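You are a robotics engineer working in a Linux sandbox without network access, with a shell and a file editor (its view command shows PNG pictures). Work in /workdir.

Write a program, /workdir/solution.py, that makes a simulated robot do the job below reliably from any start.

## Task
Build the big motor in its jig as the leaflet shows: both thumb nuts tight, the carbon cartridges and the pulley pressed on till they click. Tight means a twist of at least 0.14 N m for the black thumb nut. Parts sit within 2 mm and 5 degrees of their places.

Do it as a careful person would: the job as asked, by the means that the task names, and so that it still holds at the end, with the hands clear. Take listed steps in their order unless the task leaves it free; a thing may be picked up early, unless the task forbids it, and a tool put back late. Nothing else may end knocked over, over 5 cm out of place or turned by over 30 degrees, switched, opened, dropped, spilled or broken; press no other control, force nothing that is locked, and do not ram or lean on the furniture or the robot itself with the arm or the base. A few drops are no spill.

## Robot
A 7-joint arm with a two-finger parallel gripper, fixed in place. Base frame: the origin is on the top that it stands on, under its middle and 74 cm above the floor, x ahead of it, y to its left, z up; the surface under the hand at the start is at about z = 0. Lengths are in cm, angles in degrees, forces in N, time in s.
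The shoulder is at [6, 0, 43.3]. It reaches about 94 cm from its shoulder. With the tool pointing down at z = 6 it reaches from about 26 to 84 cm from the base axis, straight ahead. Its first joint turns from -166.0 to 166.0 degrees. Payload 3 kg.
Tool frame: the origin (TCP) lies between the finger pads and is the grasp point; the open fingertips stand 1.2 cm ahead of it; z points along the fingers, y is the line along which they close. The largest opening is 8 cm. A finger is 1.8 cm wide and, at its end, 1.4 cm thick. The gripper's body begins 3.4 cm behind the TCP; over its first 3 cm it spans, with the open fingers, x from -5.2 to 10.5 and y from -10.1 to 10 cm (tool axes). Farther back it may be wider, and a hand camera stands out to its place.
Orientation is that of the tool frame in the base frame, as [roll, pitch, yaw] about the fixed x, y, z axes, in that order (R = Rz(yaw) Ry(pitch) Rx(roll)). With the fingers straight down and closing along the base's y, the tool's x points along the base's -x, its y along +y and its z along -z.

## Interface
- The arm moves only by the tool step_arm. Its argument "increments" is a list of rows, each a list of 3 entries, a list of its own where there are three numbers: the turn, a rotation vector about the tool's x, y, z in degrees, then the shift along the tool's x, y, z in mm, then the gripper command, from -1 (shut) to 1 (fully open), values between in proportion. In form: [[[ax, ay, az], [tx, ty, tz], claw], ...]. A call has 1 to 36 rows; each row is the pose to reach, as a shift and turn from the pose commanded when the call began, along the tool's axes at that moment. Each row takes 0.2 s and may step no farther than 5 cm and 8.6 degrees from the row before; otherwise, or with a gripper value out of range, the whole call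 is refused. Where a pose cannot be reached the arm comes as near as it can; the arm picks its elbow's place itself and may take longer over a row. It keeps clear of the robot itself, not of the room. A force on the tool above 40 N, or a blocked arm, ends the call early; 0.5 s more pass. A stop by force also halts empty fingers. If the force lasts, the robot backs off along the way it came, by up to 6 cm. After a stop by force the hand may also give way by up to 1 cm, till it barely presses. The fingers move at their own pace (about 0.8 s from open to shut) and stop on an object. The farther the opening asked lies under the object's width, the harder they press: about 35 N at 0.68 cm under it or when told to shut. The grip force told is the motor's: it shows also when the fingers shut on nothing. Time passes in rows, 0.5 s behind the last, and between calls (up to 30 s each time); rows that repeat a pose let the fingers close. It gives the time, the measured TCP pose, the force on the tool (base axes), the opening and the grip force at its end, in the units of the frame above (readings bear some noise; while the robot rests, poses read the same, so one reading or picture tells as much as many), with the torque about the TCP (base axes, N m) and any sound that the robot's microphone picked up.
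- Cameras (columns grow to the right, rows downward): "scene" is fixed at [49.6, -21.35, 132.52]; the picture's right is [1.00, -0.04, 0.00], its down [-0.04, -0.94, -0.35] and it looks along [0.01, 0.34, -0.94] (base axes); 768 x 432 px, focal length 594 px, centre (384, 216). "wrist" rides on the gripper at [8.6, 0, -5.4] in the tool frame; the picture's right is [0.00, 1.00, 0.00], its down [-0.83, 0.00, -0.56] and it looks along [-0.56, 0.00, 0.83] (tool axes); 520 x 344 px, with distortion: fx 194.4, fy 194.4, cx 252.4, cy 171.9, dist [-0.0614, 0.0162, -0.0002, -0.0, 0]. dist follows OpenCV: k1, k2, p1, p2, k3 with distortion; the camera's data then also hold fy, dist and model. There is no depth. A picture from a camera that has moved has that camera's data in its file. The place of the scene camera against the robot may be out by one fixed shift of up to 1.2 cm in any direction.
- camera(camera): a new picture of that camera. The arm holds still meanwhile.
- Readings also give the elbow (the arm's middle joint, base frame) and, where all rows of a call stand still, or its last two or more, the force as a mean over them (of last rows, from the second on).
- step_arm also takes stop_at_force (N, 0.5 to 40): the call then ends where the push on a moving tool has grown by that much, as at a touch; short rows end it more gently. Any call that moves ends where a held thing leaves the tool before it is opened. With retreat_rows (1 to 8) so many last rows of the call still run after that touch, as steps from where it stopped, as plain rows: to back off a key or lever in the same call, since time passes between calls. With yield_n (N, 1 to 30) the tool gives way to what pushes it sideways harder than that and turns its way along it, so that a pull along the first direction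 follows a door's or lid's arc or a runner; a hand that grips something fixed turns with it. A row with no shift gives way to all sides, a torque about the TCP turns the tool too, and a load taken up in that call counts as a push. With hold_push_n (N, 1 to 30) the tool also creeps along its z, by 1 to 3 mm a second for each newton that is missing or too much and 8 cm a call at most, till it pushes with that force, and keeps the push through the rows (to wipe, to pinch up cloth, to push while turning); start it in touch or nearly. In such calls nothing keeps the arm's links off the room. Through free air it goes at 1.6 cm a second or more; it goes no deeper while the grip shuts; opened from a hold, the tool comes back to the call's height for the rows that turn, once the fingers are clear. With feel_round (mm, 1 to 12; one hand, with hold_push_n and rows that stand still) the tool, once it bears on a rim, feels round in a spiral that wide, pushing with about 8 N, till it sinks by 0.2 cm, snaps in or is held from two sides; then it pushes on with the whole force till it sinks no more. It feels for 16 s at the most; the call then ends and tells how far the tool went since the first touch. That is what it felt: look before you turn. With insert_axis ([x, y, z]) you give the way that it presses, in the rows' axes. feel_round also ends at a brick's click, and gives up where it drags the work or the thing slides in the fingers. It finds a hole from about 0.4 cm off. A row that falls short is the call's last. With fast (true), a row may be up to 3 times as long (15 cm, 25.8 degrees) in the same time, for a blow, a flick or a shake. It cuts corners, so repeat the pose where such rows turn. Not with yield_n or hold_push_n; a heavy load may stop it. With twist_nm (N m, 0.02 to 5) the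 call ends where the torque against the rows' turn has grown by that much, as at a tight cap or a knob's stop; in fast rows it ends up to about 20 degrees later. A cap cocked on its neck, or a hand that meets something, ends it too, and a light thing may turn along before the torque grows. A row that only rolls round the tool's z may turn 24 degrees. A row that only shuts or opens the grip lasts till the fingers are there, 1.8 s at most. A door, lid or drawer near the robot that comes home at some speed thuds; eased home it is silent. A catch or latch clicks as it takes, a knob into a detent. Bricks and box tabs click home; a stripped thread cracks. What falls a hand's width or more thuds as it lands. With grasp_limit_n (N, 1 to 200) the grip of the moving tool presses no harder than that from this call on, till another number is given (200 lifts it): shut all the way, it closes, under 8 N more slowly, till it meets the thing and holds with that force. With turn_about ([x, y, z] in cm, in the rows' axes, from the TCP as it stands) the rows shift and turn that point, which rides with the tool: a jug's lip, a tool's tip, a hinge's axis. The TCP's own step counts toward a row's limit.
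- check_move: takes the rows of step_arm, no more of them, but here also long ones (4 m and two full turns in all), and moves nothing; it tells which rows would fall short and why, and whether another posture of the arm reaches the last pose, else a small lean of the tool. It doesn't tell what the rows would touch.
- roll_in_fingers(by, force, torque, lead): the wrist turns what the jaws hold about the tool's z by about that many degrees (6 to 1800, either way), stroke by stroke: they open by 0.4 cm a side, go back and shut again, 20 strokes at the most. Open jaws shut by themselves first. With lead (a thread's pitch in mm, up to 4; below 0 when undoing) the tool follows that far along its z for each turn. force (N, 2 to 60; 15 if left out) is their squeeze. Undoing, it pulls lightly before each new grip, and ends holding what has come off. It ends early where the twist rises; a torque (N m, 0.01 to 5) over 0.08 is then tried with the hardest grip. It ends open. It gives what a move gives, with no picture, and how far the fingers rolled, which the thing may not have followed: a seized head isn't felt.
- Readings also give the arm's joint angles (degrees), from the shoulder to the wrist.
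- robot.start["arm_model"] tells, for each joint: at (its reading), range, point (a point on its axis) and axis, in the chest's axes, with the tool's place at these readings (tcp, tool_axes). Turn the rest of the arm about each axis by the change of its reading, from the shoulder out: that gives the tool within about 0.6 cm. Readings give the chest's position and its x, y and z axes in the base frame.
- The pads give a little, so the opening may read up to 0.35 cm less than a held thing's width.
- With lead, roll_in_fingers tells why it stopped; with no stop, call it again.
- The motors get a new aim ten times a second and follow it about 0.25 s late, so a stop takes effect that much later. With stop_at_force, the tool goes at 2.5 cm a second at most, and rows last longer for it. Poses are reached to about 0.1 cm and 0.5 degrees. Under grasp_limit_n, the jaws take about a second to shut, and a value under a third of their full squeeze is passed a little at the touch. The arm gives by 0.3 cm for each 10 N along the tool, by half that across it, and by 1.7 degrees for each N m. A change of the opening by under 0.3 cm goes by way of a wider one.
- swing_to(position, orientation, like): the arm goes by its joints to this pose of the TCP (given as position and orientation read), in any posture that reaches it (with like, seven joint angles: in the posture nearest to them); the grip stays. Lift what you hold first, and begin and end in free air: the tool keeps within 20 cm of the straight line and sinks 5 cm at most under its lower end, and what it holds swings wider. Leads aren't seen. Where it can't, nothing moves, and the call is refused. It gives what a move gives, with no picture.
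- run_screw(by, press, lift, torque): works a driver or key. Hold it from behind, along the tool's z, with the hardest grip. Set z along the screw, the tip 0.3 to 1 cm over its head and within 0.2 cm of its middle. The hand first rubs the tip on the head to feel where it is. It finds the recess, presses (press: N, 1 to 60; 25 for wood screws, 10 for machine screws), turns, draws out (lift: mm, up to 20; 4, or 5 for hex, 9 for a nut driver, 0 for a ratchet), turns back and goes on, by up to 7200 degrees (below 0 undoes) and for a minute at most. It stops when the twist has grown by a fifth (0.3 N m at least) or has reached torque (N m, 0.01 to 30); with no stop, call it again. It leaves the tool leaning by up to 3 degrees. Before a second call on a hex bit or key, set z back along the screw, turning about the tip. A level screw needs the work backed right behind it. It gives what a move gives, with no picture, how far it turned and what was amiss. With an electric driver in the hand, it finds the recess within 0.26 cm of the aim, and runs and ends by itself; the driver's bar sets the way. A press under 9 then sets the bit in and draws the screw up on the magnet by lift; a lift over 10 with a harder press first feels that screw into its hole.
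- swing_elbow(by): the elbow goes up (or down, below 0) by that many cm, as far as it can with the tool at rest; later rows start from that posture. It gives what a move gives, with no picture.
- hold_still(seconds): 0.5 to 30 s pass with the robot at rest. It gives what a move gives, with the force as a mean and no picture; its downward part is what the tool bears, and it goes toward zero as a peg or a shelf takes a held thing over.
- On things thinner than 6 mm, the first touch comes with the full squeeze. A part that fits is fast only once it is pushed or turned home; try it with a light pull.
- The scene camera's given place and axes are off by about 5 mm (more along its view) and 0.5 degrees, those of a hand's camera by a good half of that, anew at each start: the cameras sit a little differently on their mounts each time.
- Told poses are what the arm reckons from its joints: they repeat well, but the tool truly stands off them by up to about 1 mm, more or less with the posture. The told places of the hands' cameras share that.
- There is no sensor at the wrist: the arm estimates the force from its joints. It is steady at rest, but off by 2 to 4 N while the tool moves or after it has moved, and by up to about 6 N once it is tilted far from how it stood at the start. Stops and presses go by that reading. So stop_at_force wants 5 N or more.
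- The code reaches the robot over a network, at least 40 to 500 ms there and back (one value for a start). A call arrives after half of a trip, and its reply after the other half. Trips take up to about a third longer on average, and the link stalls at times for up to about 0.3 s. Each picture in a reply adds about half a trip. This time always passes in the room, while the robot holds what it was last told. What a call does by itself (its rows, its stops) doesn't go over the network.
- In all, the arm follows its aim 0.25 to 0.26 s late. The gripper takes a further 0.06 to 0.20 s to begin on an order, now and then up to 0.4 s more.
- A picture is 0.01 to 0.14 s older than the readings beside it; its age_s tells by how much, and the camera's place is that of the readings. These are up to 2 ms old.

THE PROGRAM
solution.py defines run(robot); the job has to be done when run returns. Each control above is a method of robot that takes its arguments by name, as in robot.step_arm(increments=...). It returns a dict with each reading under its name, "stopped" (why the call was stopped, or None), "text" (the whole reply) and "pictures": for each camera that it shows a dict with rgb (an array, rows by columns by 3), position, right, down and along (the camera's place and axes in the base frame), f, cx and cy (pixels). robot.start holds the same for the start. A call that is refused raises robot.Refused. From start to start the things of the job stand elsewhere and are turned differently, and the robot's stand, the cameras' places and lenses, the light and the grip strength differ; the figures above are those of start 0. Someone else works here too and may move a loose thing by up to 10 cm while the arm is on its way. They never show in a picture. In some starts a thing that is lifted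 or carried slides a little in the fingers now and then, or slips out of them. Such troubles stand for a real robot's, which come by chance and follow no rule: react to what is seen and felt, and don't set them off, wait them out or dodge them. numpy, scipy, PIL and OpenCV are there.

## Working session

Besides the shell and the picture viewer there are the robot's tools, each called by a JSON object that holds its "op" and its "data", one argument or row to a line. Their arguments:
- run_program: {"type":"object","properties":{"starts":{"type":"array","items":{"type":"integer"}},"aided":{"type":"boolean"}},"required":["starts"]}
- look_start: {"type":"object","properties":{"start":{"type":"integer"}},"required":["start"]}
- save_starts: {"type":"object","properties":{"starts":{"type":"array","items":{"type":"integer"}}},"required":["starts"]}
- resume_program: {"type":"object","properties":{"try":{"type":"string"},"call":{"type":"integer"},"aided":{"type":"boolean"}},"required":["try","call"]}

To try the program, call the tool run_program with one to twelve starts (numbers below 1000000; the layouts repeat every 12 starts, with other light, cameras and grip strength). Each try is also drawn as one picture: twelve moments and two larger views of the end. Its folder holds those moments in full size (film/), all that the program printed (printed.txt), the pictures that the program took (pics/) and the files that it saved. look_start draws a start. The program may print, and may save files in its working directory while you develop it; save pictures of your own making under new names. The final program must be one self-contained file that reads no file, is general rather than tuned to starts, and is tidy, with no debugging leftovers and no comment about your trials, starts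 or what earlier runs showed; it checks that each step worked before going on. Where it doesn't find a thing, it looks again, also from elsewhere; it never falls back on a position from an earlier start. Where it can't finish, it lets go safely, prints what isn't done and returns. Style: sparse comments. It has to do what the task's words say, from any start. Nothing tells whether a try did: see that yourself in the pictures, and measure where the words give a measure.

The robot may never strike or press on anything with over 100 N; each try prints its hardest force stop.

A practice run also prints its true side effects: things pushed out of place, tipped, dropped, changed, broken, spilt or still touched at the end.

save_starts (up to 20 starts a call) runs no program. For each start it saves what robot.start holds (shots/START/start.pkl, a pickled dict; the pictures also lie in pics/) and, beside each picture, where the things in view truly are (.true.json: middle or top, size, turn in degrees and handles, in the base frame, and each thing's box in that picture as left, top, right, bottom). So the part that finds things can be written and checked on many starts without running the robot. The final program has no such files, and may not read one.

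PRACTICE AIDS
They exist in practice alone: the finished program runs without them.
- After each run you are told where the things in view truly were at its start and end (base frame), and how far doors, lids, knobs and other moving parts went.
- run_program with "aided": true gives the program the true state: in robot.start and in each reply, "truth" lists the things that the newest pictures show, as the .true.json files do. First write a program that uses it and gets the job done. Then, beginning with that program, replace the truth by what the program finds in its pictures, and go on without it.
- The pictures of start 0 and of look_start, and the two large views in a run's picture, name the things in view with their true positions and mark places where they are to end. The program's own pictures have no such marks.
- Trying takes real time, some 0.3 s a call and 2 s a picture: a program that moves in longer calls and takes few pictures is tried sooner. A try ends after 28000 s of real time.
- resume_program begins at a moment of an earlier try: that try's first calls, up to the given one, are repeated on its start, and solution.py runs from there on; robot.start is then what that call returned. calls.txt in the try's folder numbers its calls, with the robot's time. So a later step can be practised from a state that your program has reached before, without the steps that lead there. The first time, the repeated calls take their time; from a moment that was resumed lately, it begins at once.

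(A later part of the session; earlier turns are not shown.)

```bash
cd /workdir; cat src/b_models.py src/d_room.py; cat dev/devhead.py dev/truth.py
```

```text
# ---------------------------------------------------------------- the hand

FINGER = [Convex(block((-.9, .9), (0, 1.45), (-.6, 1.2))),
          Convex(block((-.95, .95), (.7, 1.5), (-.55,)) + block((-1.05, 1.05), (1.6, 2.65), (-2.3,))),
          Convex(block((-1.05, 1.05), (1., 2.65), (-2.2, -3.5)))]
PALM = Convex(block((-1.45, 1.45), (-9.2, 9.2), (-3.4,)) + block((-1.8, 1.8), (-10.1, 10.1), (-4.1,))
              + block((-2.2, 2.2), (-9.6, 9.6), (-9.6,)))
BODY = [PALM,
        Convex(block((-5.3, -2.9), (-1.62, 1.62), (-4.45, -9.))),
        Convex([(x, y, -d) for x, d in ((7.5, 6.3), (10.1, 4.8), (11.4, 6.9), (8.8, 8.4)) for y in (-1.3, 1.3)]),
        Convex([(x, y, -d) for x, d in ((2., 8.), (8., 6.4), (8.8, 8.4), (2., 9.6)) for y in (-.6, .6)]),
        Convex(block((-2.6, 2.6), (-9.6, 9.6), (-7.5, -9.6))),
        Convex(np.vstack([lifted(arc(r, n=8), z) for r, z in ((4.8, -9.5), (6.5, -13.), (6.5, -27.))]))]
FINGER_CORNERS, BODY_CORNERS = (np.vstack([k.corners for k in pieces]) for pieces in (FINGER, BODY))


def finger_corners(width):
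    one = FINGER_CORNERS + Y * width / 2
    return np.vstack([one, one * (1, -1, 1)])


def finger_distances(Q, width):
    Q = np.stack([Q[..., 0], np.abs(Q[..., 1]) - width / 2, Q[..., 2]], -1)
    return np.min([piece.distance(Q) for piece in FINGER], 0)


def body_distances(Q):
    return np.min([piece.distance(Q) for piece in BODY], 0)


def finger_distance(Q, width):
    return finger_distances(Q[(np.abs(Q[:, 0]) < 3) & (np.abs(Q[:, 2] + 1) < 4)], width).min(initial=2.)


def body_distance(Q):
    return body_distances(Q[Q[:, 2] < -1.4]).min(initial=2.)


# ---------------------------------------------------------------- the parts

UPRIGHT, SIDE, OVER = Y * 0, Y * 90, Y * 180


def hole(r, x=0., y=0.):
    return arc(r, 360, 0, 20, (x, y))


def sector(inner, outer, middle, half):
    return np.vstack([arc(outer, middle - half, middle + half, 14), arc(inner, middle + half, middle - half, 14)])


def turned(material, *corners, centre=(0, 0)):
    return Lathe([k if len(k) == 3 else (*k, material) for k in corners], centre)


def post(material, r, z0, z1, centre, bore=0., floor=0.):
    top = [(bore, z1), (bore, floor), (0, floor)] if bore else [(0, z1)]
    return turned(material, (0, z0), (r, z0), (r, z1), *top, centre=centre)


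class Hold:
    """The pads close along `closing` on a part that is `width` thick along the line from a to b."""

    def __init__(self, a, b, width, closing=Y, cost=0., bites=(.85, .45)):
        self.a, self.b = (np.array(k, float) if np.ndim(k) else k * Z for k in (a, b))
        self.width, self.closing, self.cost, self.bites = width, np.array(closing, float), cost, bites


def by_faces(radius, height):
    return Hold((-radius, 0, height / 2), (radius, 0, height / 2), height, Z, 2., (.85,))


class Kind:
    """`turns` equal looks per turn (0: round). `rests` are the ways it may lie, `stands` those it can be put down in."""

    def __init__(self, name, shape, holds, rests, turns=0, reversible=False, squeeze=15., stands=(UPRIGHT,)):
        self.name, self.shape, self.holds, self.turns = name, shape, holds, turns
        self.reversible, self.squeeze = reversible, squeeze
        self.colour = max(sorted(set(shape.materials)), key=lambda k: shape.areas[shape.materials == k].sum())
        self.rests, self.stands = [rot(k) for k in (UPRIGHT, *rests)], [rot(k) for k in stands]
        self.squat = shape.height < 1.2 * shape.radius

    def resting(self, R, xy, floor):
        return Pose((*(xy - (R @ self.shape.middle)[:2]), floor - (self.shape.hull @ R[2]).min()), R)

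    def stances(self, pose, step=10, flips=True):
        """The poses in which the part fills the same space."""
        if not self.turns and abs(pose.axis[2]) < .97:
            side = unit(np.cross(Z, pose.axis))
            pose = Pose(pose.p, np.column_stack([np.cross(side, pose.axis), side, pose.axis]))
        poses = [pose] + [pose @ Pose(Z * self.shape.height, rot(Y * 180))] * (self.reversible and flips)
        return [k @ at(yaw=a) for k in poses for a in range(0, 360, 360 // self.turns if self.turns else step)]

    def nearest(self, pose, wish):
        """Of the poses in which the part fills the same space, the one most like the wish."""
        poses = self.stances(pose, 360)
        if not self.turns:
            poses = [Pose(k.p, turn_onto(wish.axis, k.axis) @ wish.R) for k in poses]
        return min(poses, key=lambda k: k.gap(wish)[1])


def pole_kind(colour):
    holds = [Hold((*(1.82 * u), 0), (*(1.82 * u), 4.2), .77, (*u, 0), cost, ())
             for u, cost in zip(arc(1, 65, 115, 3), (1.5, 0, 1.5))]
    holds += [Hold((0, 1.28, 0), (0, 1.28, 4.2), 3.58, X, 1., (.8, .5, .26)),
              Hold((-.9, 1.9, 2.1), (.9, 1.9, 2.1), 4.2, Z, 2., (.75, .45, .2))]
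    rests = [X * 90, X * -90, rotvec(rot(X * 90) @ rot(Z * 105))]
    return Kind(colour + " pole piece", Shape(Prism(sector(1.69, 2.2, 90, 54.5), 0, 4.2, colour)), holds, rests,
                turns=1, reversible=True, squeeze=30., stands=[UPRIGHT, X * -90, X * 90])


BEARING = Kind("ball bearing", Shape(turned(
    "race", (.42, .1), (.52, 0), (.62, 0, "seal"), (.93, 0), (1.1, 0), (1.1, .7), (.93, .7, "seal"),
    (.62, .7), (.52, .7), (.42, .6))), [Hold(0, .7, 2.2), by_faces(1., .7)], [SIDE], reversible=True)
BLUE_POLE, RED_POLE = pole_kind("blue"), pole_kind("red")
ARMATURE = Kind("armature", Shape(turned(
    "mirror", (0, 0), (.29, 0), (.4, .12), (.4, 2.3, "mixed"), (1.52, 2.3, "mixed"), (1.52, 5., "mixed"),
    (.7, 5., "mixed"), (.7, 5.45, "mixed"), (2.26, 5.45, "copper"), (2.26, 5.73, "copper"), (.88, 5.75, "black"),
    (.4, 5.76), (.4, 10.8), (.29, 10.92), (0, 10.92))),
    [Hold(6.6, 10.9, .8)], [Y * 77, Y * 110], squeeze=30., stands=[Y * 77])
SPACER = Kind("brass spacer", Shape(turned(
    "brass", (.44, 0), (.64, 0), (.64, 1.6), (.44, 1.6))),
    [Hold(0, 1.6, 1.28)], [SIDE], reversible=True)
HOUSING = Kind("motor housing", Shape(turned("mirror", (2.45, 0), (2.65, 0), (2.65, 6), (2.45, 6)), step=.35),
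               [Hold(0, 6, 5.3, bites=())], [SIDE], reversible=True, squeeze=25.)
PLATE = Kind("end plate", Shape(
    Prism(rectangle(8.6, 5.4), 0, 1, "steel",
          [hole(.31, 3.3), hole(.31, -3.3), hole(.35, 0, 2.04), hole(.35, 0, -2.04), hole(.68)]),
    turned("steel", (1.12, 1), (1.33, 1), (1.33, 1.4), (1.12, 1.4)), step=.35),
    [Hold(0, 1, 5.4, bites=()), Hold((-4.3, 0, .5), (4.3, 0, .5), 5.4, cost=3., bites=(.35,))], [OVER, SIDE, X * 90], turns=2,
    squeeze=25., stands=[UPRIGHT, SIDE])
NUT = Kind("thumb nut", Shape(turned(
    "black", (.26, 0), (.65, 0), (.65, .4), (1.03, .4), (1.03, 1.4), (.26, 1.4))),
    [Hold(.4, 1.4, 2.05), by_faces(.65, 1.4)], [OVER, SIDE], stands=[UPRIGHT, SIDE])
CARTRIDGE = Kind("carbon cartridge", Shape(turned(
    "black", (0, 0), (.15, 0), (.28, .15), (.28, .5, "brass"), (.32, .5, "brass"), (.32, 1.6), (.6, 1.6), (.6, 3),
    (.28, 3, "brass"), (0, 3)), step=.2), [Hold(2.1, 3, 1.2)], [SIDE, Y * 78, OVER], squeeze=30., stands=[Y * 78])
IMPELLER = Kind("impeller", Shape(
    turned("white", (.4, 0), (.68, 0), (.68, .92), (2.14, .92), (2.14, 1.07, "ribbed"), (.72, 1.07), (.72, 1.8), (.4, 1.8)),
    filled=turned("white", (.42, 1), (2.15, 1), (2.15, 1.8), (.42, 1.8))),
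    [Hold(.9, 1.8, 4.25)], [OVER, Y * 32, SIDE], stands=[UPRIGHT, SIDE])
PULLEY = Kind("pulley", Shape(turned(
    "brass", (0, .9), (.42, .9), (.42, 0), (1.2, 0), (1.2, .3), (.95, .7), (1.2, 1.1), (1.2, 1.4), (0, 1.4))),
    [Hold(0, 1.4, 2.4), by_faces(1.1, 1.4)], [OVER, SIDE], squeeze=30., stands=[UPRIGHT, SIDE])
KIT = {BEARING: 2, BLUE_POLE: 1, RED_POLE: 1, ARMATURE: 1, SPACER: 1, HOUSING: 1, PLATE: 1, NUT: 2, CARTRIDGE: 2,
       IMPELLER: 1, PULLEY: 1}


# ---------------------------------------------------------------- the jig, about the motor's axis at table level

BOARD_TOP, ROD_X, ROD_TOP = 1.8, 3.3, 10.6
BOARD = Convex(block((-36, 36), (-9, 23), (-1, BOARD_TOP)))
PLANK = Shape(Prism(rectangle(72, 32, (0, 7)), 0, BOARD_TOP, "wood"), step=2.)
LEAFLET = Convex(block((-33, 20), (24.5, 48), (0,)) + block((-33, 20), (39.3, 48), (27,)))
RAGS = [Convex(block((42, 64), (-10, 30), (0, 2)) + block((45, 64), (-8, 30), (5,))),
        Convex(block((20, 44), (26, 48), (0, 2)) + block((20, 44), (29, 48), (5,)))]
WORKSPACE = Convex(block((-48, 44), (-30, 28), (-1, 20)))
LABEL = Convex(block((-35.8, -25), (20.5, 23), (0, BOARD_TOP)))
STAND = Convex(block((-21, 14.6), (-12.6, 22.6), (6.8, 10.2)))
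SLOTS = [sector(1.61, 2.24, a, 58) for a in (90, 270)]
BELL = Shape(
    Prism(rectangle(8.4, 5.6), BOARD_TOP, 2.4, "steel", [hole(.63)]),
    Prism(rectangle(4, .13, (0, 2.735)), 2.35, 2.42, "red"), Prism(rectangle(4, .13, (0, -2.735)), 2.35, 2.42, "blue"),
    Prism(arc(2.4, n=48), 2.4, 3.3, "steel", [k[::-1] for k in SLOTS] + [arc(1.24, 360, 0, 36)]),
    Prism(SLOTS[0], 2.8, 2.9, "red"), Prism(SLOTS[1], 2.8, 2.9, "blue"),
    turned("steel", (.43, BOARD_TOP), (1.39, BOARD_TOP), (1.39, 3.2), (1.15, 3.2), (1.15, 2.95), (.43, 2.95)),
    *[turned("steel", (0, 2.4), (.21, 2.4), (.21, 9.3), (.25, 9.3), (.25, 10.5), (.15, ROD_TOP), (0, ROD_TOP),
             centre=(x, 0)) for x in (-ROD_X, ROD_X)], step=.3)
PEGS, CUP, SOCKETS = [(-12.5, -4.5), (12.5, -4.5)], (-13.5, 3.), [(18.6, -4.5), (23.6, -4.5)]
PEG_SHOULDER = 2.6
FIXTURES = [(Shape(body), at(*xy)) for body, places in (
    (Prism(rectangle(10.7, 7.8), BOARD_TOP, 2.6, "wood", [rectangle(8.6, 5.8)[::-1]]), [(0, 0)]),
    (turned("steel", (0, BOARD_TOP), (.5, BOARD_TOP), (.5, 2.6), (.33, 2.6), (.33, 3.25), (0, 3.25)), PEGS),
    (post("wood", 2., BOARD_TOP, 5.2, (0, 0), 1.55, BOARD_TOP + .1), [CUP]),
    (Prism(rectangle(.8, 6), BOARD_TOP, 3., "wood"), [(13, 4), (18, 4)]),
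    (post("wood", .85, BOARD_TOP, 3.6, (0, 0), .35, BOARD_TOP + .1), SOCKETS),
    (post("steel", .35, BOARD_TOP, 2.6, (0, 0)), [(-28.5, 4), (28.5, 4)])) for xy in places]


# ---------------------------------------------------------------- what stands where

class Thing:
    def __init__(self, shape, pose, kind=None):
        self.shape, self.pose, self.kind = shape, pose, kind
        self.fitted, self.moves, self.misses = False, 0, 0

    @property
    def middle(self):
        return self.pose(self.shape.middle)


class Room:
    def __init__(self):
        self.jig, self.parts, self.fixed, self.held, self.solids = None, [], [], None, [(STAND, Pose())]

    def set_jig(self, jig):
        self.jig = jig
        self.fixed = [Thing(BELL, jig)] + [Thing(shape, jig @ pose) for shape, pose in FIXTURES]
        self.solids = [(STAND, Pose())] + [(k, jig) for k in (LEAFLET, *RAGS)]

    def things(self, *without):
        return [k for k in self.fixed + self.parts if k is not self.held and k not in without]

    def loose(self, kind=None):
        return [k for k in self.parts if not k.fitted and k is not self.held and kind in (None, k.kind)]

    def lacks(self, kind):
        return sum(k.kind is kind for k in self.parts) < KIT[kind]

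    def floor(self, P, margin=0.):
        """Height of the board or the table under these points."""
        if self.jig is None:
            return np.full(np.shape(P)[:-1], BOARD_TOP)
        inside = BOARD.distance(self.jig.local(P) * (1, 1, 0)) < margin
        return self.jig.p[2] + BOARD_TOP * inside

    def has_room_for(self, new):
        """Whether a part could be there without reaching into something else."""
        P = new.pose(new.shape.cloud)
        return all(k.shape.distance(k.pose.local(P)).min() > -.3 for k in self.things(new)
                   if norm(k.middle - new.middle) < k.shape.radius + new.shape.radius)

    def supports(self, thing):
        """Whether the part's lowest point is about on the ground."""
        P = thing.pose(thing.shape.hull)
        return -.3 < (P[:, 2] - self.floor(P, -.3)).min() and (P[:, 2] - self.floor(P, 1.)).min() < 1.3

    def before(self, thing):
        return lambda view: self.in_the_way(view.camera.p, thing.middle, thing.shape.radius, thing)

    def in_the_way(self, eye, point, radius, *without):
        """The things that may hide something of a ball at this point."""
        ray, found = unit(eye - point), []
        for thing in self.things(*without):
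            along = max(0., (thing.middle - point) @ ray)
            if norm(thing.middle - point - along * ray) < radius + thing.shape.radius:
                found.append(thing)
        return found


class Obstacles:
    """All that the hand could touch near a place, for quick tests."""
    RIMS = {k: k.rims(.7) for k in (BOARD, STAND, LEAFLET, *RAGS)}

    def __init__(self, room, near, reach=20., without=(), extra=()):
        self.room = room
        clouds = [k.pose(k.shape.cloud) for k in room.things(*without) + list(extra)]
        clouds += [pose(self.RIMS[solid]) for solid, pose in room.solids]
        edge = room.jig(self.RIMS[BOARD]) if room.jig else np.zeros((0, 3))
        self.cloud, self.edge = (P[np.linalg.norm((P - near)[:, :2], axis=1) < reach] for P in (np.vstack(clouds), edge))

    def ground(self, tool, width):
        """How far the hand keeps off the table and the board; its body needs a little more than the fingers."""
        tips, body, Q = tool(finger_corners(width)), tool(BODY_CORNERS), tool.local(self.edge)
        tips, body = ((P[:, 2] - self.room.floor(P, .1)).min() for P in (tips, body))
        return min(tips, finger_distance(Q, width) - .1, body - .15, body_distance(Q) - .2)

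    def gaps(self, tool, width, sweep=(Z * 0,)):
        """How far the fingers and the hand's body keep off, with the hand shifted by each of `sweep`."""
        sweep = np.array(sweep)[:, None]
        Q = tool.local(self.cloud - sweep).reshape(-1, 3)
        tips, body = finger_distance(Q, width), body_distance(Q)
        corners = (tool(np.vstack([finger_corners(width), BODY_CORNERS])) + sweep).reshape(-1, 3)
        return tips, min(body, *[solid.distance(pose.local(corners)).min() for solid, pose in self.room.solids])

    def room_for(self, shape, pose):
        Q = pose.local(self.cloud)
        return shape.distance(Q[np.linalg.norm(Q - shape.middle, axis=1) < shape.radius + 4]).min(initial=4.)


import pickle, time, traceback
SHOTS = []
def keep(v, tag='', **kw):
    c = v.told
    SHOTS.append(dict(rgb=v.rgb.astype(np.uint8), position=c.p, right=c.R[:, 0], down=c.R[:, 1], along=c.R[:, 2], f=v.focal[0], fy=v.focal[1],
                      cx=v.centre[0] + .5, cy=v.centre[1] + .5, dist=v.dist, p=v.tool.p, R=v.tool.R, w=v.width, tag=tag, mount=(v.mount.p, v.mount.R), **kw))
    return v
def dump():
    pickle.dump(SHOTS, open('shots.pkl', 'wb'))
NAMES = {'ball bearing': BEARING, 'blue pole piece': BLUE_POLE, 'red pole piece': RED_POLE, 'armature': ARMATURE, 'brass spacer': SPACER,
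         'steel motor housing': HOUSING, 'motor end plate': PLATE, 'black thumb nut': NUT, 'carbon cartridge': CARTRIDGE,
         'white impeller': IMPELLER, 'brass pulley': PULLEY}
def true_thing(t):
    k = NAMES[t['name']]
    R = rot(Z * t['yaw']) @ rot((X if k.turns == 1 else Y) * t['tilt']) @ rot(Z * 180 * (k is BLUE_POLE))
< truncated lines 288-298 >
... motor board', 'centre': [46.0, 32.5, 2.6], 'yaw': 0.0, 'tilt': 0}], 1: [{'name': 'red pole piece', 'centre': [47.3, 7.0, 0.6], 'yaw': -3.0, 'tilt': 90}, {'name': 'ball bearing', 'centre': [33.5, 16.0, 3.0], 'yaw': 0.0, 'tilt': 0}, {'name': 'ball bearing', 'centre': [58.5, 16.0, 3.0], 'yaw': 0.0, 'tilt': 0}, {'name': 'armature', 'centre': [27.9, 33.4, 7.3], 'yaw': -147.0, 'tilt': 0}, {'name': 'steel motor housing', 'centre': [34.5, 8.1, 3.0], 'yaw': 43.0, 'tilt': 0}, {'name': 'brass spacer', 'centre': [37.9, 25.3, 2.6], 'yaw': -167.0, 'tilt': 0}, {'name': 'motor end plate', 'centre': [49.0, 33.5, 2.5], 'yaw': 165.0, 'tilt': 0}, {'name': 'white impeller', 'centre': [57.3, 8.5, 0.9], 'yaw': 135.0, 'tilt': 0}, {'name': 'black thumb nut', 'centre': [56.5, 40.7, 2.5], 'yaw': 79.0, 'tilt': 0}, {'name': 'black thumb nut', 'centre': [79.5, 24.2, 2.5], 'yaw': 32.0, 'tilt': 0}, {'name': 'carbon cartridge', 'centre': [40.8, 27.8, 3.3], 'yaw': 142.0, 'tilt': 0}, {'name': 'carbon cartridge', 'centre': [55.7, 22.3, 3.3], 'yaw': 23.0, 'tilt': 0}, {'name': 'brass pulley', 'centre': [73.9, 36.4, 2.5], 'yaw': 97.0, 'tilt': 0}, {'name': 'motor end bell', 'centre': [46.0, 20.5, 6.2], 'yaw': 0.0, 'tilt': 0}, {'name': 'big motor board', 'centre': [46.0, 27.5, 2.6], 'yaw': 0.0, 'tilt': 0}, {'name': 'leaflet', 'centre': [43.4, 56.4, 13.3], 'yaw': 0.0, 'tilt': 0}, {'name': 'blue pole piece', 'centre': [10.4, 22.3, 3.9], 'yaw': 165.0, 'tilt':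 0}], 2: [{'name': 'red pole piece', 'centre': [43.2, 25.4, 3.9], 'yaw': -3.0, 'tilt': 0}, {'name': 'blue pole piece', 'centre': [20.2, 28.5, 3.9], 'yaw': 142.0, 'tilt': 0}, {'name': 'ball bearing', 'centre': [38.5, 11.0, 3.0], 'yaw': 0.0, 'tilt': 0}, {'name': 'ball bearing', 'centre': [63.5, 11.0, 3.0], 'yaw': 0.0, 'tilt': 0}, {'name': 'armature', 'centre': [63.0, 4.5, 5.5], 'yaw': 79.0, 'tilt': 0}, {'name': 'steel motor housing', 'centre': [30.2, 11.4, 4.8], 'yaw': -44.0, 'tilt': 0}, {'name': 'brass spacer', 'centre': [50.7, 3.4, 0.8], 'yaw': 82.0, 'tilt': 0}, {'name': 'motor end plate', 'centre': [59.6, 28.9, 2.5], 'yaw': 2.0, 'tilt': 0}, {'name': 'white impeller', 'centre': [74.8, 14.3, 2.7], 'yaw': -41.0, 'tilt': 0}, {'name': 'black thumb nut', 'centre': [42.0, 3.5, 0.7], 'yaw': -108.0, 'tilt': 0}, {'name': 'black thumb nut', 'centre': [86.8, 14.4, 2.5], 'yaw': -23.0, 'tilt': 0}, {'name': 'carbon cartridge', 'centre': [48.4, 9.5, 3.3], 'yaw': 78.0, 'tilt': 0}, {'name': 'carbon cartridge', 'centre': [58.0, 9.1, 3.3], 'yaw': -105.0, 'tilt': 0}, {'name': 'brass pulley', 'centre': [46.5, 4.1, 0.7], 'yaw': 10.0, 'tilt': 0}, {'name': 'leaflet', 'centre': [44.5, 51.0, 13.3], 'yaw': -1.0, 'tilt': 0}, {'name': 'big motor board', 'centre': [51.0, 22.5, 2.6], 'yaw': 0.0, 'tilt': 0}], 3: [{'name': 'red pole piece', 'centre': [37.9, 7.4, 2.1], 'yaw': 147.0, 'tilt': 0}, {'name': 'blue pole piece', 'centre': [32.8, 30.1, 3.9], 'yaw': 62.0, 'tilt': 0}, {'name': 'ball bearing', 'centre': [38.5, 16.0, 3.0], 'yaw': 0.0, 'tilt': 0}, {'name': 'ball bearing', 'centre': [63.5, 16.0, 3.0], 'yaw': 0.0, 'tilt': 0}, {'name': 'steel motor housing', 'centre': [40.8, 34.7, 4.8], 'yaw': 82.0, 'tilt': 0}, {'name': 'motor end plate', 'centre': [78.7, 37.7, 2.5], 'yaw': 46.0, 'tilt': 0}, {'name': 'white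 impeller', 'centre': [86.6, 23.2, 2.7], 'yaw': 145.0, 'tilt': 0}, {'name': 'black thumb nut', 'centre': [71.9, 19.0, 2.5], 'yaw': 42.0, 'tilt': 0}, {'name': 'black thumb nut', 'centre': [85.0, 13.2, 2.5], 'yaw': -2.0, 'tilt': 0}, {'name': 'carbon cartridge', 'centre': [50.4, 15.2, 3.3], 'yaw': 155.0, 'tilt': 0}, {'name': 'carbon cartridge', 'centre': [80.1, 22.8, 3.3], 'yaw': 96.0, 'tilt': 0}, {'name': 'brass pulley', 'centre': [50.7, 7.6, 0.7], 'yaw': 43.0, 'tilt': 0}, {'name': 'motor end bell', 'centre': [51.0, 20.5, 6.2], 'yaw': 0.0, 'tilt': 0}, {'name': 'big motor board', 'centre': [51.0, 27.5, 2.6], 'yaw': 0.0, 'tilt': 0}, {'name': 'brass spacer', 'centre': [23.4, 9.9, 0.8], 'yaw': 98.0, 'tilt': 0}, {'name': 'leaflet', 'centre': [42.3, 54.9, 13.3], 'yaw': 0.0, 'tilt': 0}, {'name': 'armature', 'centre': [16.6, 31.0, 7.3], 'yaw': 44.0, 'tilt': 0}], 4: [{'name': 'red pole piece', 'centre': [31.8, 19.7, 3.9], 'yaw': -21.0, 'tilt': 0}, {'name': 'blue pole piece', 'centre': [24.9, 30.7, 3.9], 'yaw': 24.0, 'tilt': 0}, {'name': 'ball bearing', 'centre': [38.5, 16.0, 3.0], 'yaw': 0.0, 'tilt': 0}, {'name': 'ball bearing', 'centre': [63.5, 16.0, 3.0], 'yaw': 0.0, 'tilt': 0}, {'name': 'armature', 'centre': [37.6, 30.5, 7.3], 'yaw': -155.0, 'tilt': 0}, {'name': 'steel motor housing', 'centre': [33.0, 8.8, 3.0], 'yaw': 174.0, 'tilt': 0}, {'name': 'brass spacer', 'centre': [45.3, 34.5, 2.6], 'yaw': 123.0, 'tilt': 0}, {'name': 'motor end plate', 'centre': [63.9, 33.8, 2.5], 'yaw': -87.0, 'tilt': 0}, {'name': 'white impeller', 'centre': [54.7, 9.2, 0.9], 'yaw': -18.0, 'tilt': 0}, {'name': 'black thumb nut', 'centre': [47.1, 29.9, 2.5], 'yaw': -150.0, 'tilt': 0}, {'name': 'black thumb nut', 'centre': [78.4, 7.9, 0.7], 'yaw': -158.0, 'tilt': 180}, {'name': 'carbon cartridge', 'centre':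 [52.1, 33.5, 3.3], 'yaw': -130.0, 'tilt': 0}, {'name': 'carbon cartridge', 'centre': [76.0, 35.5, 3.3], 'yaw': 30.0, 'tilt': 0}, {'name': 'brass pulley', 'centre': [80.8, 33.0, 2.5], 'yaw': 18.0, 'tilt': 0}, {'name': 'leaflet', 'centre': [45.0, 55.5, 13.3], 'yaw': 0.0, 'tilt': 0}, {'name': 'big motor board', 'centre': [51.0, 27.5, 2.6], 'yaw': 0.0, 'tilt': 0}, {'name': 'motor end bell', 'centre': [51.0, 20.5, 6.2], 'yaw': 0.0, 'tilt': 0}], 5: [{'name': 'red pole piece', 'centre': [23.4, 25.8, 3.9], 'yaw': 45.0, 'tilt': 0}, {'name': 'blue pole piece', 'centre': [43.4, 39.1, 3.9], 'yaw': 117.0, 'tilt': 0}, {'name': 'ball bearing', 'centre': [38.5, 21.0, 3.0], 'yaw': 0.0, 'tilt': 0}, {'name': 'ball bearing', 'centre': [63.5, 21.0, 3.0], 'yaw': 0.0, 'tilt': 0}, {'name': 'armature', 'centre': [27.0, 16.9, 7.3], 'yaw': 72.0, 'tilt': 0}, {'name': 'steel motor housing', 'centre': [21.9, 37.0, 4.8], 'yaw': 98.0, 'tilt': 0}, {'name': 'brass spacer', 'centre': [51.9, 19.3, 2.6], 'yaw': 164.0, 'tilt': 0}, {'name': 'motor end plate', 'centre': [73.0, 30.4, 2.5], 'yaw': -93.0, 'tilt': 0}, {'name': 'white impeller', 'centre': [86.9, 20.5, 2.7], 'yaw': -168.0, 'tilt': 0}, {'name': 'black thumb nut', 'centre': [56.5, 39.9, 2.5], 'yaw': 61.0, 'tilt': 0}, {'name': 'black thumb nut', 'centre': [56.2, 34.5, 2.5], 'yaw': -4.0, 'tilt': 0}, {'name': 'carbon cartridge', 'centre': [49.2, 44.8, 3.3], 'yaw': 46.0, 'tilt': 0}, {'name': 'carbon cartridge', 'centre': [47.4, 37.2, 3.3], 'yaw': 138.0, 'tilt': 0}, {'name': 'brass pulley', 'centre': [56.2, 16.8, 2.5], 'yaw': 71.0, 'tilt': 0}, {'name': 'motor end bell', 'centre': [51.0, 25.5, 6.2], 'yaw': 0.0, 'tilt': 0}, {'name': 'big motor board', 'centre': [51.0, 32.5, 2.6], 'yaw': 0.0, 'tilt': 0}], 6: [{'name': 'red pole piece', 'centre': [64.6, 15.0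, 2.1], 'yaw': -47.0, 'tilt': 0}, {'name': 'blue pole piece', 'centre': [22.1, 11.5, 0.6], 'yaw': -15.0, 'tilt': 90}, {'name': 'ball bearing', 'centre': [38.5, 21.0, 3.0], 'yaw': 0.0, 'tilt': 0}, {'name': 'ball bearing', 'centre': [63.5, 21.0, 3.0], 'yaw': 0.0, 'tilt': 0}, {'name': 'armature', 'centre': [39.3, 13.5, 5.5], 'yaw': -167.0, 'tilt': 0}, {'name': 'steel motor housing', 'centre': [56.9, 11.3, 2.6], 'yaw': 0.0, 'tilt': 90}, {'name': 'brass spacer', 'centre': [17.4, 35.5, 2.6], 'yaw': 18.0, 'tilt': 0}, {'name': 'motor end plate', 'centre': [39.8, 35.7, 2.5], 'yaw': -172.0, 'tilt': 0}, {'name': 'white impeller', 'centre': [73.9, 45.5, 2.7], 'yaw': 17.0, 'tilt': 0}, {'name': 'black thumb nut', 'centre': [51.6, 33.8, 2.5], 'yaw': 0.0, 'tilt': 0}, {'name': 'black thumb nut', 'centre': [81.7, 15.1, 0.7], 'yaw': 4.0, 'tilt': 0}, {'name': 'carbon cartridge', 'centre': [53.7, 39.6, 3.3], 'yaw': 74.0, 'tilt': 0}, {'name': 'carbon cartridge', 'centre': [66.4, 31.8, 3.3], 'yaw': 127.0, 'tilt': 0}, {'name': 'brass pulley', 'centre': [58.4, 35.6, 2.5], 'yaw': 169.0, 'tilt': 0}, {'name': 'motor end bell', 'centre': [51.0, 25.5, 6.2], 'yaw': 0.0, 'tilt': 0}, {'name': 'big motor board', 'centre': [51.0, 32.5, 2.6], 'yaw': 0.0, 'tilt': 0}, {'name': 'leaflet', 'centre': [45.0, 60.5, 13.3], 'yaw': 0.0, 'tilt': 0}], 7: [{'name': 'red pole piece', 'centre': [18.1, 28.8, 3.9], 'yaw': -62.0, 'tilt': 0}, {'name': 'blue pole piece', 'centre': [32.2, 14.0, 2.1], 'yaw': 136.0, 'tilt': 0}, {'name': 'ball bearing', 'centre': [38.5, 21.0, 3.0], 'yaw': 0.0, 'tilt': 0}, {'name': 'ball bearing', 'centre': [63.5, 21.0, 3.0], 'yaw': 0.0, 'tilt': 0}, {'name': 'armature', 'centre': [23.8, 24.6, 7.3], 'yaw': 177.0, 'tilt': 0}, {'name': 'steel motor housing', 'centre': [46.7, 39.1, 4.8], 'yaw': 135.0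, 'tilt': 0}, {'name': 'brass spacer', 'centre': [40.9, 39.7, 2.6], 'yaw': -77.0, 'tilt': 0}, {'name': 'motor end plate', 'centre': [72.7, 39.4, 2.5], 'yaw': -55.0, 'tilt': 0}, {'name': 'white impeller', 'centre': [74.0, 11.2, 0.9], 'yaw': -83.0, 'tilt': 0}, {'name': 'black thumb nut', 'centre': [73.7, 25.3, 2.5], 'yaw': -70.0, 'tilt': 0}, {'name': 'black thumb nut', 'centre': [64.7, 41.7, 2.5], 'yaw': 74.0, 'tilt': 0}, {'name': 'carbon cartridge', 'centre': [59.6, 24.9, 3.3], 'yaw': -119.0, 'tilt': 0}, {'name': 'carbon cartridge', 'centre': [80.8, 36.9, 3.3], 'yaw': -170.0, 'tilt': 0}, {'name': 'brass pulley', 'centre': [57.4, 12.9, 0.7], 'yaw': -147.0, 'tilt': 0}, {'name': 'motor end bell', 'centre': [51.0, 25.5, 6.2], 'yaw': 0.0, 'tilt': 0}, {'name': 'big motor board', 'centre': [51.0, 32.5, 2.6], 'yaw': 0.0, 'tilt': 0}, {'name': 'leaflet', 'centre': [44.2, 60.5, 13.3], 'yaw': 2.0, 'tilt': 0}], 8: [{'name': 'red pole piece', 'centre': [29.5, -6.9, 1.5], 'yaw': -134.0, 'tilt': 90}, {'name': 'blue pole piece', 'centre': [45.0, -19.5, 3.9], 'yaw': 179.0, 'tilt': 0}, {'name': 'ball bearing', 'centre': [35.0, -5.3, 3.0], 'yaw': -45.0, 'tilt': 0}, {'name': 'ball bearing', 'centre': [52.7, -23.0, 3.0], 'yaw': -45.0, 'tilt': 0}, {'name': 'armature', 'centre': [29.5, 20.2, 7.3], 'yaw': -140.0, 'tilt': 0}, {'name': 'steel motor housing', 'centre': [41.3, 9.9, 4.8], 'yaw': -2.0, 'tilt': 0}, {'name': 'brass spacer', 'centre': [28.1, 7.3, 2.6], 'yaw': -140.0, 'tilt': 0}, {'name': 'motor end plate', 'centre': [58.1, -9.4, 2.5], 'yaw': -135.0, 'tilt': 0}, {'name': 'white impeller', 'centre': [52.3, -4.7, 2.7], 'yaw': -27.0, 'tilt': 0}, {'name': 'black thumb nut', 'centre': [62.3, -38.4, 2.5], 'yaw': -136.0, 'tilt': 0}, {'name': 'black thumb nut', 'centre': [68.7, -2.1, 2.5], 'yaw':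 -22.0, 'tilt': 0}, {'name': 'carbon cartridge', 'centre': [64.1, -11.8, 3.3], 'yaw': -152.0, 'tilt': 0}, {'name': 'carbon cartridge', 'centre': [76.2, -26.2, 3.3], 'yaw': 13.0, 'tilt': 0}, {'name': 'brass pulley', 'centre': [78.1, -34.2, 0.7], 'yaw': -40.0, 'tilt': 0}, {'name': 'motor end bell', 'centre': [47.0, -11.0, 6.2], 'yaw': -45.0, 'tilt': 0}, {'name': 'big motor board', 'centre': [52.0, -6.0, 2.6], 'yaw': -45.0, 'tilt': 0}], 9: [{'name': 'red pole piece', 'centre': [26.7, 8.8, 3.9], 'yaw': -70.0, 'tilt': 0}, {'name': 'blue pole piece', 'centre': [42.6, -1.0, 3.9], 'yaw': 55.0, 'tilt': 0}, {'name': 'ball bearing', 'centre': [35.0, -5.3, 3.0], 'yaw': -45.0, 'tilt': 0}, {'name': 'ball bearing', 'centre': [52.7, -23.0, 3.0], 'yaw': -45.0, 'tilt': 0}, {'name': 'armature', 'centre': [40.3, 11.7, 7.3], 'yaw': 117.0, 'tilt': 0}, {'name': 'steel motor housing', 'centre': [54.3, -1.8, 4.8], 'yaw': 45.0, 'tilt': 0}, {'name': 'brass spacer', 'centre': [30.0, 19.7, 2.6], 'yaw': 140.0, 'tilt': 0}, {'name': 'motor end plate', 'centre': [69.6, -26.7, 3.1], 'yaw': -59.0, 'tilt': 8}, {'name': 'white impeller', 'centre': [42.5, -17.2, 2.7], 'yaw': 74.0, 'tilt': 0}, {'name': 'black thumb nut', 'centre': [75.1, -32.7, 2.5], 'yaw': 163.0, 'tilt': 0}, {'name': 'black thumb nut', 'centre': [54.4, -37.8, 0.7], 'yaw': -75.0, 'tilt': 0}, {'name': 'carbon cartridge', 'centre': [54.7, -14.3, 3.3], 'yaw': -159.0, 'tilt': 0}, {'name': 'carbon cartridge', 'centre': [57.6, -23.2, 3.3], 'yaw': 77.0, 'tilt': 0}, {'name': 'brass pulley', 'centre': [79.7, -21.0, 2.5], 'yaw': -40.0, 'tilt': 0}, {'name': 'motor end bell', 'centre': [47.0, -11.0, 6.2], 'yaw': -45.0, 'tilt': 0}, {'name': 'big motor board', 'centre': [52.0, -6.0, 2.6], 'yaw': -45.0, 'tilt': 0}, {'name': 'leaflet', 'centre': [66.2, 18.6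, 13.3], 'yaw': -44.0, 'tilt': 0}], 10: [{'name': 'red pole piece', 'centre': [26.0, 36.7, 3.9], 'yaw': -11.0, 'tilt': 0}, {'name': 'blue pole piece', 'centre': [26.2, 29.0, 3.9], 'yaw': -167.0, 'tilt': 0}, {'name': 'ball bearing', 'centre': [33.5, 21.0, 3.0], 'yaw': 0.0, 'tilt': 0}, {'name': 'ball bearing', 'centre': [58.5, 21.0, 3.0], 'yaw': 0.0, 'tilt': 0}, {'name': 'armature', 'centre': [35.7, 39.9, 7.3], 'yaw': 95.0, 'tilt': 0}, {'name': 'steel motor housing', 'centre': [48.9, 42.9, 4.8], 'yaw': -63.0, 'tilt': 0}, {'name': 'brass spacer', 'centre': [37.3, 27.6, 2.6], 'yaw': -67.0, 'tilt': 0}, {'name': 'motor end plate', 'centre': [72.3, 34.7, 2.5], 'yaw': 88.0, 'tilt': 0}, {'name': 'white impeller', 'centre': [46.4, 31.9, 2.7], 'yaw': 176.0, 'tilt': 0}, {'name': 'black thumb nut', 'centre': [61.0, 17.4, 2.5], 'yaw': -103.0, 'tilt': 0}, {'name': 'black thumb nut', 'centre': [84.4, 22.7, 0.7], 'yaw': -156.0, 'tilt': 0}, {'name': 'carbon cartridge', 'centre': [41.9, 43.3, 3.3], 'yaw': -68.0, 'tilt': 0}, {'name': 'carbon cartridge', 'centre': [80.3, 20.7, 3.3], 'yaw': -162.0, 'tilt': 0}, {'name': 'brass pulley', 'centre': [67.3, 15.1, 0.7], 'yaw': -116.0, 'tilt': 0}, {'name': 'motor end bell', 'centre': [46.0, 25.5, 6.2], 'yaw': 0.0, 'tilt': 0}, {'name': 'big motor board', 'centre': [46.0, 32.5, 2.6], 'yaw': 0.0, 'tilt': 0}], 11: [{'name': 'red pole piece', 'centre': [28.6, 12.0, 3.9], 'yaw': 6.0, 'tilt': 0}, {'name': 'blue pole piece', 'centre': [38.3, 28.6, 3.9], 'yaw': 143.0, 'tilt': 0}, {'name': 'ball bearing', 'centre': [38.5, 11.0, 3.0], 'yaw': 0.0, 'tilt': 0}, {'name': 'ball bearing', 'centre': [63.5, 11.0, 3.0], 'yaw': 0.0, 'tilt': 0}, {'name': 'armature', 'centre': [33.2, 0.3, 2.2], 'yaw': 140.0, 'tilt': 77}, {'name': 'steel motor housing', 'centre': [26.7, 22.3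, 4.8], 'yaw': -124.0, 'tilt': 0}, {'name': 'brass spacer', 'centre': [19.1, 25.6, 2.6], 'yaw': 127.0, 'tilt': 0}, {'name': 'motor end plate', 'centre': [56.3, 33.8, 2.5], 'yaw': 176.0, 'tilt': 0}, {'name': 'white impeller', 'centre': [86.9, 18.1, 2.7], 'yaw': -127.0, 'tilt': 0}, {'name': 'black thumb nut', 'centre': [58.9, 14.9, 2.5], 'yaw': 36.0, 'tilt': 0}, {'name': 'black thumb nut', 'centre': [45.9, 4.9, 0.7], 'yaw': -64.0, 'tilt': 0}, {'name': 'carbon cartridge', 'centre': [44.2, 12.7, 3.3], 'yaw': 1.0, 'tilt': 0}, {'name': 'carbon cartridge', 'centre': [78.3, 23.4, 3.3], 'yaw': -98.0, 'tilt': 0}, {'name': 'brass pulley', 'centre': [63.3, 4.1, 0.7], 'yaw': 167.0, 'tilt': 0}, {'name': 'leaflet', 'centre': [40.6, 50.6, 13.3], 'yaw': 2.0, 'tilt': 0}, {'name': 'big motor board', 'centre': [51.0, 22.5, 2.6], 'yaw': 0.0, 'tilt': 0}]}
```

```bash
cd /workdir; tail -n 12 dev/devhead.py | cut -c1-220; echo ------; sed -n 1,30p dev/e8.py | cut -c1-240; echo ...; tail -n 32 dev/e8.py | cut -c1-240
```

```text
         'white impeller': IMPELLER, 'brass pulley': PULLEY}
def true_thing(t):
    k = NAMES[t['name']]
    R = rot(Z * t['yaw']) @ rot((X if k.turns == 1 else Y) * t['tilt']) @ rot(Z * 180 * (k is BLUE_POLE))
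    return Thing(k.shape, Pose(np.array(t['centre']) - R @ k.shape.middle, R), k)
def true_room(room, L):
    x, y, w = TRUE_JIG[L]
    room.set_jig(at(x, y, 0, w))
    room.parts = [true_thing(t) for t in TRUE_LAYOUT[L] if t['name'] in NAMES]
def which(robot):
    T = robot.start['truth']
    return max(range(12), key=lambda L: sum(any(u['name'] == t['name'] and norm(np.subtract(u['centre'], t['centre'])) < .5 for u in TRUE_LAYOUT[L]) for t in T))
------
import os
def note(*a):
    print(*[np.round(k,2) if isinstance(k,(float,np.ndarray,np.floating)) else k for k in a],file=open('log.txt','a'))
STEPS=[(BEARING,at(z=2.9),3.3,.2),(BLUE_POLE,at(z=2.8,yaw=180),3.3,0),(RED_POLE,at(z=2.8),3.3,0),(ARMATURE,at(z=2.05),5.,0),(SPACER,at(z=7.8),12.97,0),(HOUSING,at(z=2.4),7.8,.7),(PLATE,at(z=8.4),10.6,0),(BEARING,at(z=9.4),12.97,0),
 (NUT,at(-3.3,0,9.4),10.6,0),(NUT,at(3.3,0,9.4),10.6,0),(CARTRIDGE,at(0,2.04,7.8),9.4,0),(CARTRIDGE,at(0,-2.04,7.8),9.4,0),(IMPELLER,at(z=10.1),12.97,0),(PULLEY,at(z=11.9),12.97,0)]
class B:
    def __init__(s,robot):
        s.robot=robot; s.room=Room(); s.arm=Arm(robot,s.room)
    def save(s,name):
        pickle.dump(dict(mount=(s.arm.mount.p,s.arm.mount.R),jig=(s.room.jig.p,s.room.jig.R),aim=(s.arm.aim.p,s.arm.aim.R),opening=s.arm.opening,
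            parts=[(t.kind.name,t.pose.p,t.pose.R,t.fitted) for t in s.room.parts]),open(name+'.pkl','wb'))
    def others(s,t): return lambda v: s.room.in_the_way(v.camera.p,t.middle,t.shape.radius,t)
    def see(s,p,d,yaw,pitch,tag):
        g=s.arm.vantage(p,d,yaw,pitch); s.arm.follow(s.arm.route(g),4.8,8.4,1); note(" see",s.arm.tool.gap(g),np.array(s.arm.reply["joint angles"])); s.arm.resync(.5); return keep(s.arm.look(),tag)
    def setup(s):
        room,a=s.room,s.arm; true_room(room,which(s.robot)); J=room.jig; az=a.kinematics.polar(J)[0]
        V=[s.see(J([0,0,4]),d,az+yaw,pitch,'bell') for yaw,pitch,d in ((150,25,18),(100,0,15),(50,30,20),(0,5,17),(-50,25,17),(-90,0,15))]
        jig,q=calibrate(V,J,a.mount,s.others(room.fixed[0])); room.set_jig(jig); note('jig',jig.p-J.p,q,a.mount.p)
        for t in room.parts:
            t.pose=t.pose.moved(jig.p-J.p); t.pose.p[2]+=(PEG_SHOULDER+jig.p[2] if t.kind is BEARING else room.floor(t.middle,.3))-t.pose(t.shape.hull)[:,2].min()
    def pick(s,t,st):
        a,room=s.arm,s.room; t.pose=st.pose; yaw=heading(st.tool.R[:,1])-90
        a.opening=8; v1=s.see(t.middle,16,yaw+(60 if a.kinematics.polar(st.tool)[5]<45 else -60),20,t.kind.name+' far')
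        a.opening=min(8,st.opening+1.5)
        rise=max(2.5,t.pose(t.shape.hull)[:,2].max()-st.tool.p[2]+2.)
        a.travel(st.tool.moved(st.way*rise/st.way[2])); v2=keep(a.look(),t.kind.name+' hover')
        p=refine(t.shape,t.pose,[v1,v2],[.5,.5,.04,.2,.2,4],others=s.others(t),reaches=(4,3,2,1.5,1.5))
        p2=refine(t.shape,p,[v2],[.07,.07,.02,.1,.1,1],others=s.others(t),reaches=(2,1.5,1.5))
        note(' pick',p.p-t.pose.p,p2.p-p.p,'ov',st.grasp.overlap,'lean',angle(st.tool.axis,-Z))
        t.pose=st.pose=p2; a.opening=st.opening
...
        z=max(9.4,z0-turned/360*.08); e=a.tool.p-pose(0,z).p
        if k>5: note('  S',k,rep['t'],rep['stopped'],e,a.width,a.force,nutyaw(b,x))
        a.resync(.5); a.go(pose(-50,z))
    for sq in (0,8,8,15,25,35,200,200):
        a.go(pose(-30,9.4)); b.settle(pose(-24,9.4)); t0=tz(b); a.fingers(0 if sq else 3.,sq or 10.); out=[(a.width,a.reply['gripper_force'],tz(b))]
        for g in range(-18,31,6):
            a.go(Pose(a.aim.p,pointing(mid-g)),hold=1); out.append((a.width,tz(b)))
        a.fingers(3.); a.go(a.aim); note('  sq',sq,'open',t0,tz(b),*out,nutyaw(b,x)); a.resync(.5)
def push(b,t,en,step,tool,J):
    a=b.arm
    for f in (12,25):
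        a.resync(); r=a.go(tool(-.7),step=.1,stop_at_force=f); b.state(f'push{f}',r,J); note('   ',tail(a.reply)); b.truth(t)
    a.resync()
def go(robot):
    b=B(robot); a=b.arm
    if RESUME:
        b.load(RESUME[0]); a.read(robot.hold_still(seconds=.5)); a.aim=a.tool; a.lens=a.tool.inv()@a.look().told
    else: b.setup()
    for i,step in list(enumerate(STEPS))[RESUME[1] if RESUME else 0:LAST]:
        if i in (9,10,11): continue
        b.save(f'state{i}'); note('STATE',i,robot.n)
        t,en,tool,J,local=b.align(step); kind=step[0]
        if a.width<.3: note('LOST'); return
        if kind in (RED_POLE,BLUE_POLE): pole(b,step,tool,J,local)
        elif kind is NUT: nut(b,t,en,step,tool,J)
        elif kind is BEARING: insert(b,step,tool,J,step[3],.25 if i==0 else .45)
        else: insert(b,step,tool,J,step[3],.6 if kind in (CARTRIDGE,PULLEY) else .2)
        if kind is BEARING: press(b,t,en,step[1])
        if kind in (CARTRIDGE,PULLEY): push(b,t,en,step,tool,J)
        b.release(t,en,step[1])
    b.save(f'state{LAST}'); note('end',robot.n)
RESUME=('/workdir/runs/015_start38/state8.pkl',8); LAST=14
```

```bash
cd /workdir; cat src/c_view.py
```

```text
# ---------------------------------------------------------------- pictures and model fitting

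class View:
    """A wrist picture. `mount` corrects the told camera pose; `tool` and `width` tell where the hand was."""

    def __init__(self, picture, tool, width, mount):
        axes = np.column_stack([picture[k] for k in ("right", "down", "along")])
        self.told = Pose(picture["position"], Rotation.from_matrix(axes).as_matrix())
        self.tool, self.width, self.mount = tool, width, mount
        self.focal = np.array([picture["f"], picture.get("fy", picture["f"])])
        self.centre = np.array([picture["cx"], picture["cy"]]) - .5
        self.dist = np.array(picture.get("dist", np.zeros(5)), float)
        self.rgb = picture["rgb"]
        self.smooth = cv2.GaussianBlur(self.rgb.astype(np.float32), (0, 0), .6)
        self.size = np.array(self.rgb.shape[1::-1])

    @property
    def camera(self):
        return self.told @ self.mount

    def project(self, P, camera=None):
        Q = (camera or self.camera).local(P)
        x, y = Q[..., 0] / np.maximum(Q[..., 2], .1), Q[..., 1] / np.maximum(Q[..., 2], .1)
        k1, k2, p1, p2, k3 = self.dist
        r2 = np.minimum(x * x + y * y, 4)
        gain = 1 + r2 * (k1 + r2 * (k2 + r2 * k3))
        return np.stack([x * gain + 2 * p1 * x * y + p2 * (r2 + 2 * x * x),
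                         y * gain + 2 * p2 * x * y + p1 * (r2 + 2 * y * y)], -1) * self.focal + self.centre

    def rays(self, every):
        """The line of sight of every so many pixels."""
        uv = np.mgrid[:self.size[1]:every, :self.size[0]:every][::-1].reshape(2, -1).T + (every - 1) / 2
        flat = cv2.undistortPoints(((uv - self.centre) / self.focal)[:, None], np.eye(3), self.dist)[:, 0]
        return unit(lifted(flat, 1)) @ self.camera.R.T

    def spread(self, flags, every):
        """Flags for the rays as a picture."""
        flags = flags.reshape(-(-self.size[::-1] // every))
        return flags.repeat(every, 0).repeat(every, 1)[:self.size[1], :self.size[0]]

    def scale(self, point):
        return self.focal[0] / norm(self.camera.p - point)

    def shows(self, P, margin=.25, border=4):
        uv = self.project(P)
        seen = ((uv > border) & (uv < self.size - 1 - border)).all(1) & (self.camera.local(P)[:, 2] > 1)
        Q, eye = self.tool.local(P), self.tool.local(self.camera.p)
        seen &= ~PALM.hides(Q, eye, .3)
        for side in (1, -1):
            shift = Y * self.width / 2
            for piece in FINGER:
                seen &= ~piece.hides(Q * (1, side, 1) - shift, eye * (1, side, 1) - shift, margin)
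        return seen


def sample(image, uv):
    flat = np.asarray(uv, np.float32).reshape(-1, 2)
    padded = np.vstack([flat, np.zeros((-len(flat) % 1024, 2), np.float32)]).reshape(-1, 1024, 2)
    if not len(flat):
        return np.zeros(uv.shape[:-1] + image.shape[2:], np.float32)
    out = cv2.remap(image, padded, None, cv2.INTER_LINEAR, borderMode=cv2.BORDER_REPLICATE)
    return out.reshape((-1,) + image.shape[2:])[:len(flat)].reshape(uv.shape[:-1] + image.shape[2:])


def seen_edges(view, shape, pose, others=(), spacing=2.5, margin=.25):
    """Edge points of a shape that the view shows: in the shape's frame, in pixels, and their normals."""
    eye = view.camera.p
    P, T = shape.edges(pose.local(eye), max(.12, spacing / view.scale(pose(shape.middle))))
    W = pose(P)
    keep = view.shows(W, margin)
    for other in others:
        keep[keep] = ~other.shape.hides(other.pose.local(W[keep]), other.pose.local(eye), .02)
    P, T, W = P[keep], T[keep], W[keep]
    uv = view.project(W)
    along = unit(view.project(pose(P + .02 * T)) - uv)
    return P, uv, along[:, ::-1] * (1, -1)


def find_edges(view, uv, normal, reach):
    """Offset along each normal to the likeliest step in the picture, and how clear that step is."""
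    s = np.arange(-reach - 1.5, reach + 1.51, .5)
    line = uv[:, None] + s[:, None] * normal[:, None]
    along = normal[:, None, ::-1] * (1, -1)
    colour = sum(sample(view.smooth, line + k * along) for k in (-.8, 0, .8)) / 3
    step = np.linalg.norm(colour[:, 2:] - colour[:, :-2], axis=2)
    step /= 12 + .25 * colour.mean((1, 2))[:, None]
    s, left, mid, right = s[2:-2], step[:, :-2], step[:, 1:-1], step[:, 2:]
    merit = np.where((mid >= left) & (mid > right), mid ** .7, 0) * np.exp(-.5 * (s / (.6 * reach)) ** 2)
    k, rows = merit.argmax(1), np.arange(len(uv))
    a, b, c = left[rows, k], mid[rows, k], right[rows, k]
    offset = s[k] + .25 * np.clip((a - c) / np.minimum(a - 2 * b + c, -1e-6), -1, 1)
    return offset, np.where(merit[rows, k] > 0, np.clip((b - .06) / .3, 0, 1), 0)


def nudged(pose, x, pivot, axes=np.eye(3)):
    """The pose after a shift x[:3] and a turn x[3:] about its point `pivot`, both in the given axes."""
    return pose.turned(axes @ x[3:], pose(pivot)).moved(axes @ x[:3])


def leverage(view, W, normal, centre, axes=np.eye(3)):
    """Pixels that each edge point moves across its edge, per cm of shift and per degree of turn about the centre."""
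    uv = view.project(W)
    push = np.column_stack([np.sum((view.project(W + .01 * k) - uv) * normal, 1) / .01 for k in np.eye(3)])
    return np.hstack([push @ axes, np.radians(np.cross(W - centre, push) @ axes)])


class Tracing:
    """The edges of a shape in one view, followed while its pose is corrected."""

    def __init__(self, view, shape, pose, others=(), margin=.25):
        self.view = view
        self.points, _, self.normal = seen_edges(view, shape, pose, others, margin=margin)

    def match(self, pose, reach):
        uv = self.view.project(pose(self.points))
        offset, self.clearness = find_edges(self.view, uv, self.normal, reach)
        self.found = uv + offset[:, None] * self.normal

    def misses(self, pose):
        return np.sum((self.found - self.view.project(pose(self.points))) * self.normal, 1)

    def weights(self, misses, reach):
        return self.clearness / (1 + (misses / max(.45, reach / 3)) ** 2) ** 2


def refine(shape, pose, views, spread, axes=np.eye(3), others=lambda view: (), reaches=(3, 2, 1.5, 1.5), prior=None,
           margin=.25):
    """Fit the shape's edges to the views. `spread` is how far the pose may be off the prior, in cm and degrees."""
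    prior, stiffness, traced = prior or pose, np.diag(1 / np.square(spread)), None
    for reach in reaches:
        if traced is None or traced.gap(pose)[0] > .15 or traced.gap(pose)[1] > 3:
            traced, tracings = pose, [Tracing(k, shape, pose, others(k), margin) for k in views]
        for k in tracings:
            k.match(pose, reach)
        J = np.vstack([leverage(k.view, pose(k.points), k.normal, pose(shape.middle), axes) for k in tracings])
        for _ in range(3):
            misses = [k.misses(pose) for k in tracings]
            weights = np.concatenate([k.weights(m, reach) for k, m in zip(tracings, misses)])
            off = np.r_[(pose(shape.middle) - prior(shape.middle)) @ axes, rotvec(pose.R @ prior.R.T) @ axes]
            x = np.linalg.solve(J.T @ (J * weights[:, None]) + stiffness,
                                J.T @ (weights * np.concatenate(misses)) - stiffness @ off)
            pose = nudged(pose, x, shape.middle, axes)
    return pose


def calibrate(views, jig, mount, others):
    """Find the jig and the camera's true seat on the hand together. `mount` is corrected in place."""
    stiffness = np.diag(1 / np.square([3, 3, .05, .05, .05, 5, .3, .3, .6, .5, .5, .5]))
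    for reach in (8, 7, 6, 5, 4, 4, 3, 3, 2, 2, 1.5, 1.5):
        tracings = [Tracing(k, BELL, jig, others(k)) for k in views]
        for k in tracings:
            k.match(jig, reach)
        J = np.vstack([np.hstack([leverage(v, jig(k.points), k.normal, jig.p),
                                  -leverage(v, jig(k.points), k.normal, v.camera.p, v.told.R)])
                       for v, k in zip(views, tracings)])
        for _ in range(4):
            misses = [k.misses(jig) for k in tracings]
            weights = np.concatenate([k.weights(m, reach) for k, m in zip(tracings, misses)])
            off = np.r_[0, 0, jig.p[2], rotvec(turn_onto(Z, jig.axis))[:2], 0, mount.p, rotvec(mount.R)]
            x = np.linalg.solve(J.T @ (J * weights[:, None]) + stiffness,
                                J.T @ (weights * np.concatenate(misses)) - stiffness @ off)
            jig, moved = nudged(jig, x[:6], Z * 0), nudged(mount, x[6:], Z * 0)
            mount.p, mount.R = moved.p, moved.R
    misses = np.concatenate(misses)
    return at(*jig.p, jig.yaw), float(np.mean(np.abs(misses) < .7))


def agreement(shape, pose, views, others=lambda view: (), margin=.25):
    """For each edge point of the shape, how well the views show it just where it should be."""
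    hits = []
    for view in views:
        tracing = Tracing(view, shape, pose, others(view), margin)
        tracing.match(pose, 1.5)
        hits.append(np.minimum(2.5 * tracing.clearness, 1) * np.exp(-.5 * (tracing.misses(pose) / .6) ** 2))
    return np.concatenate(hits)
```

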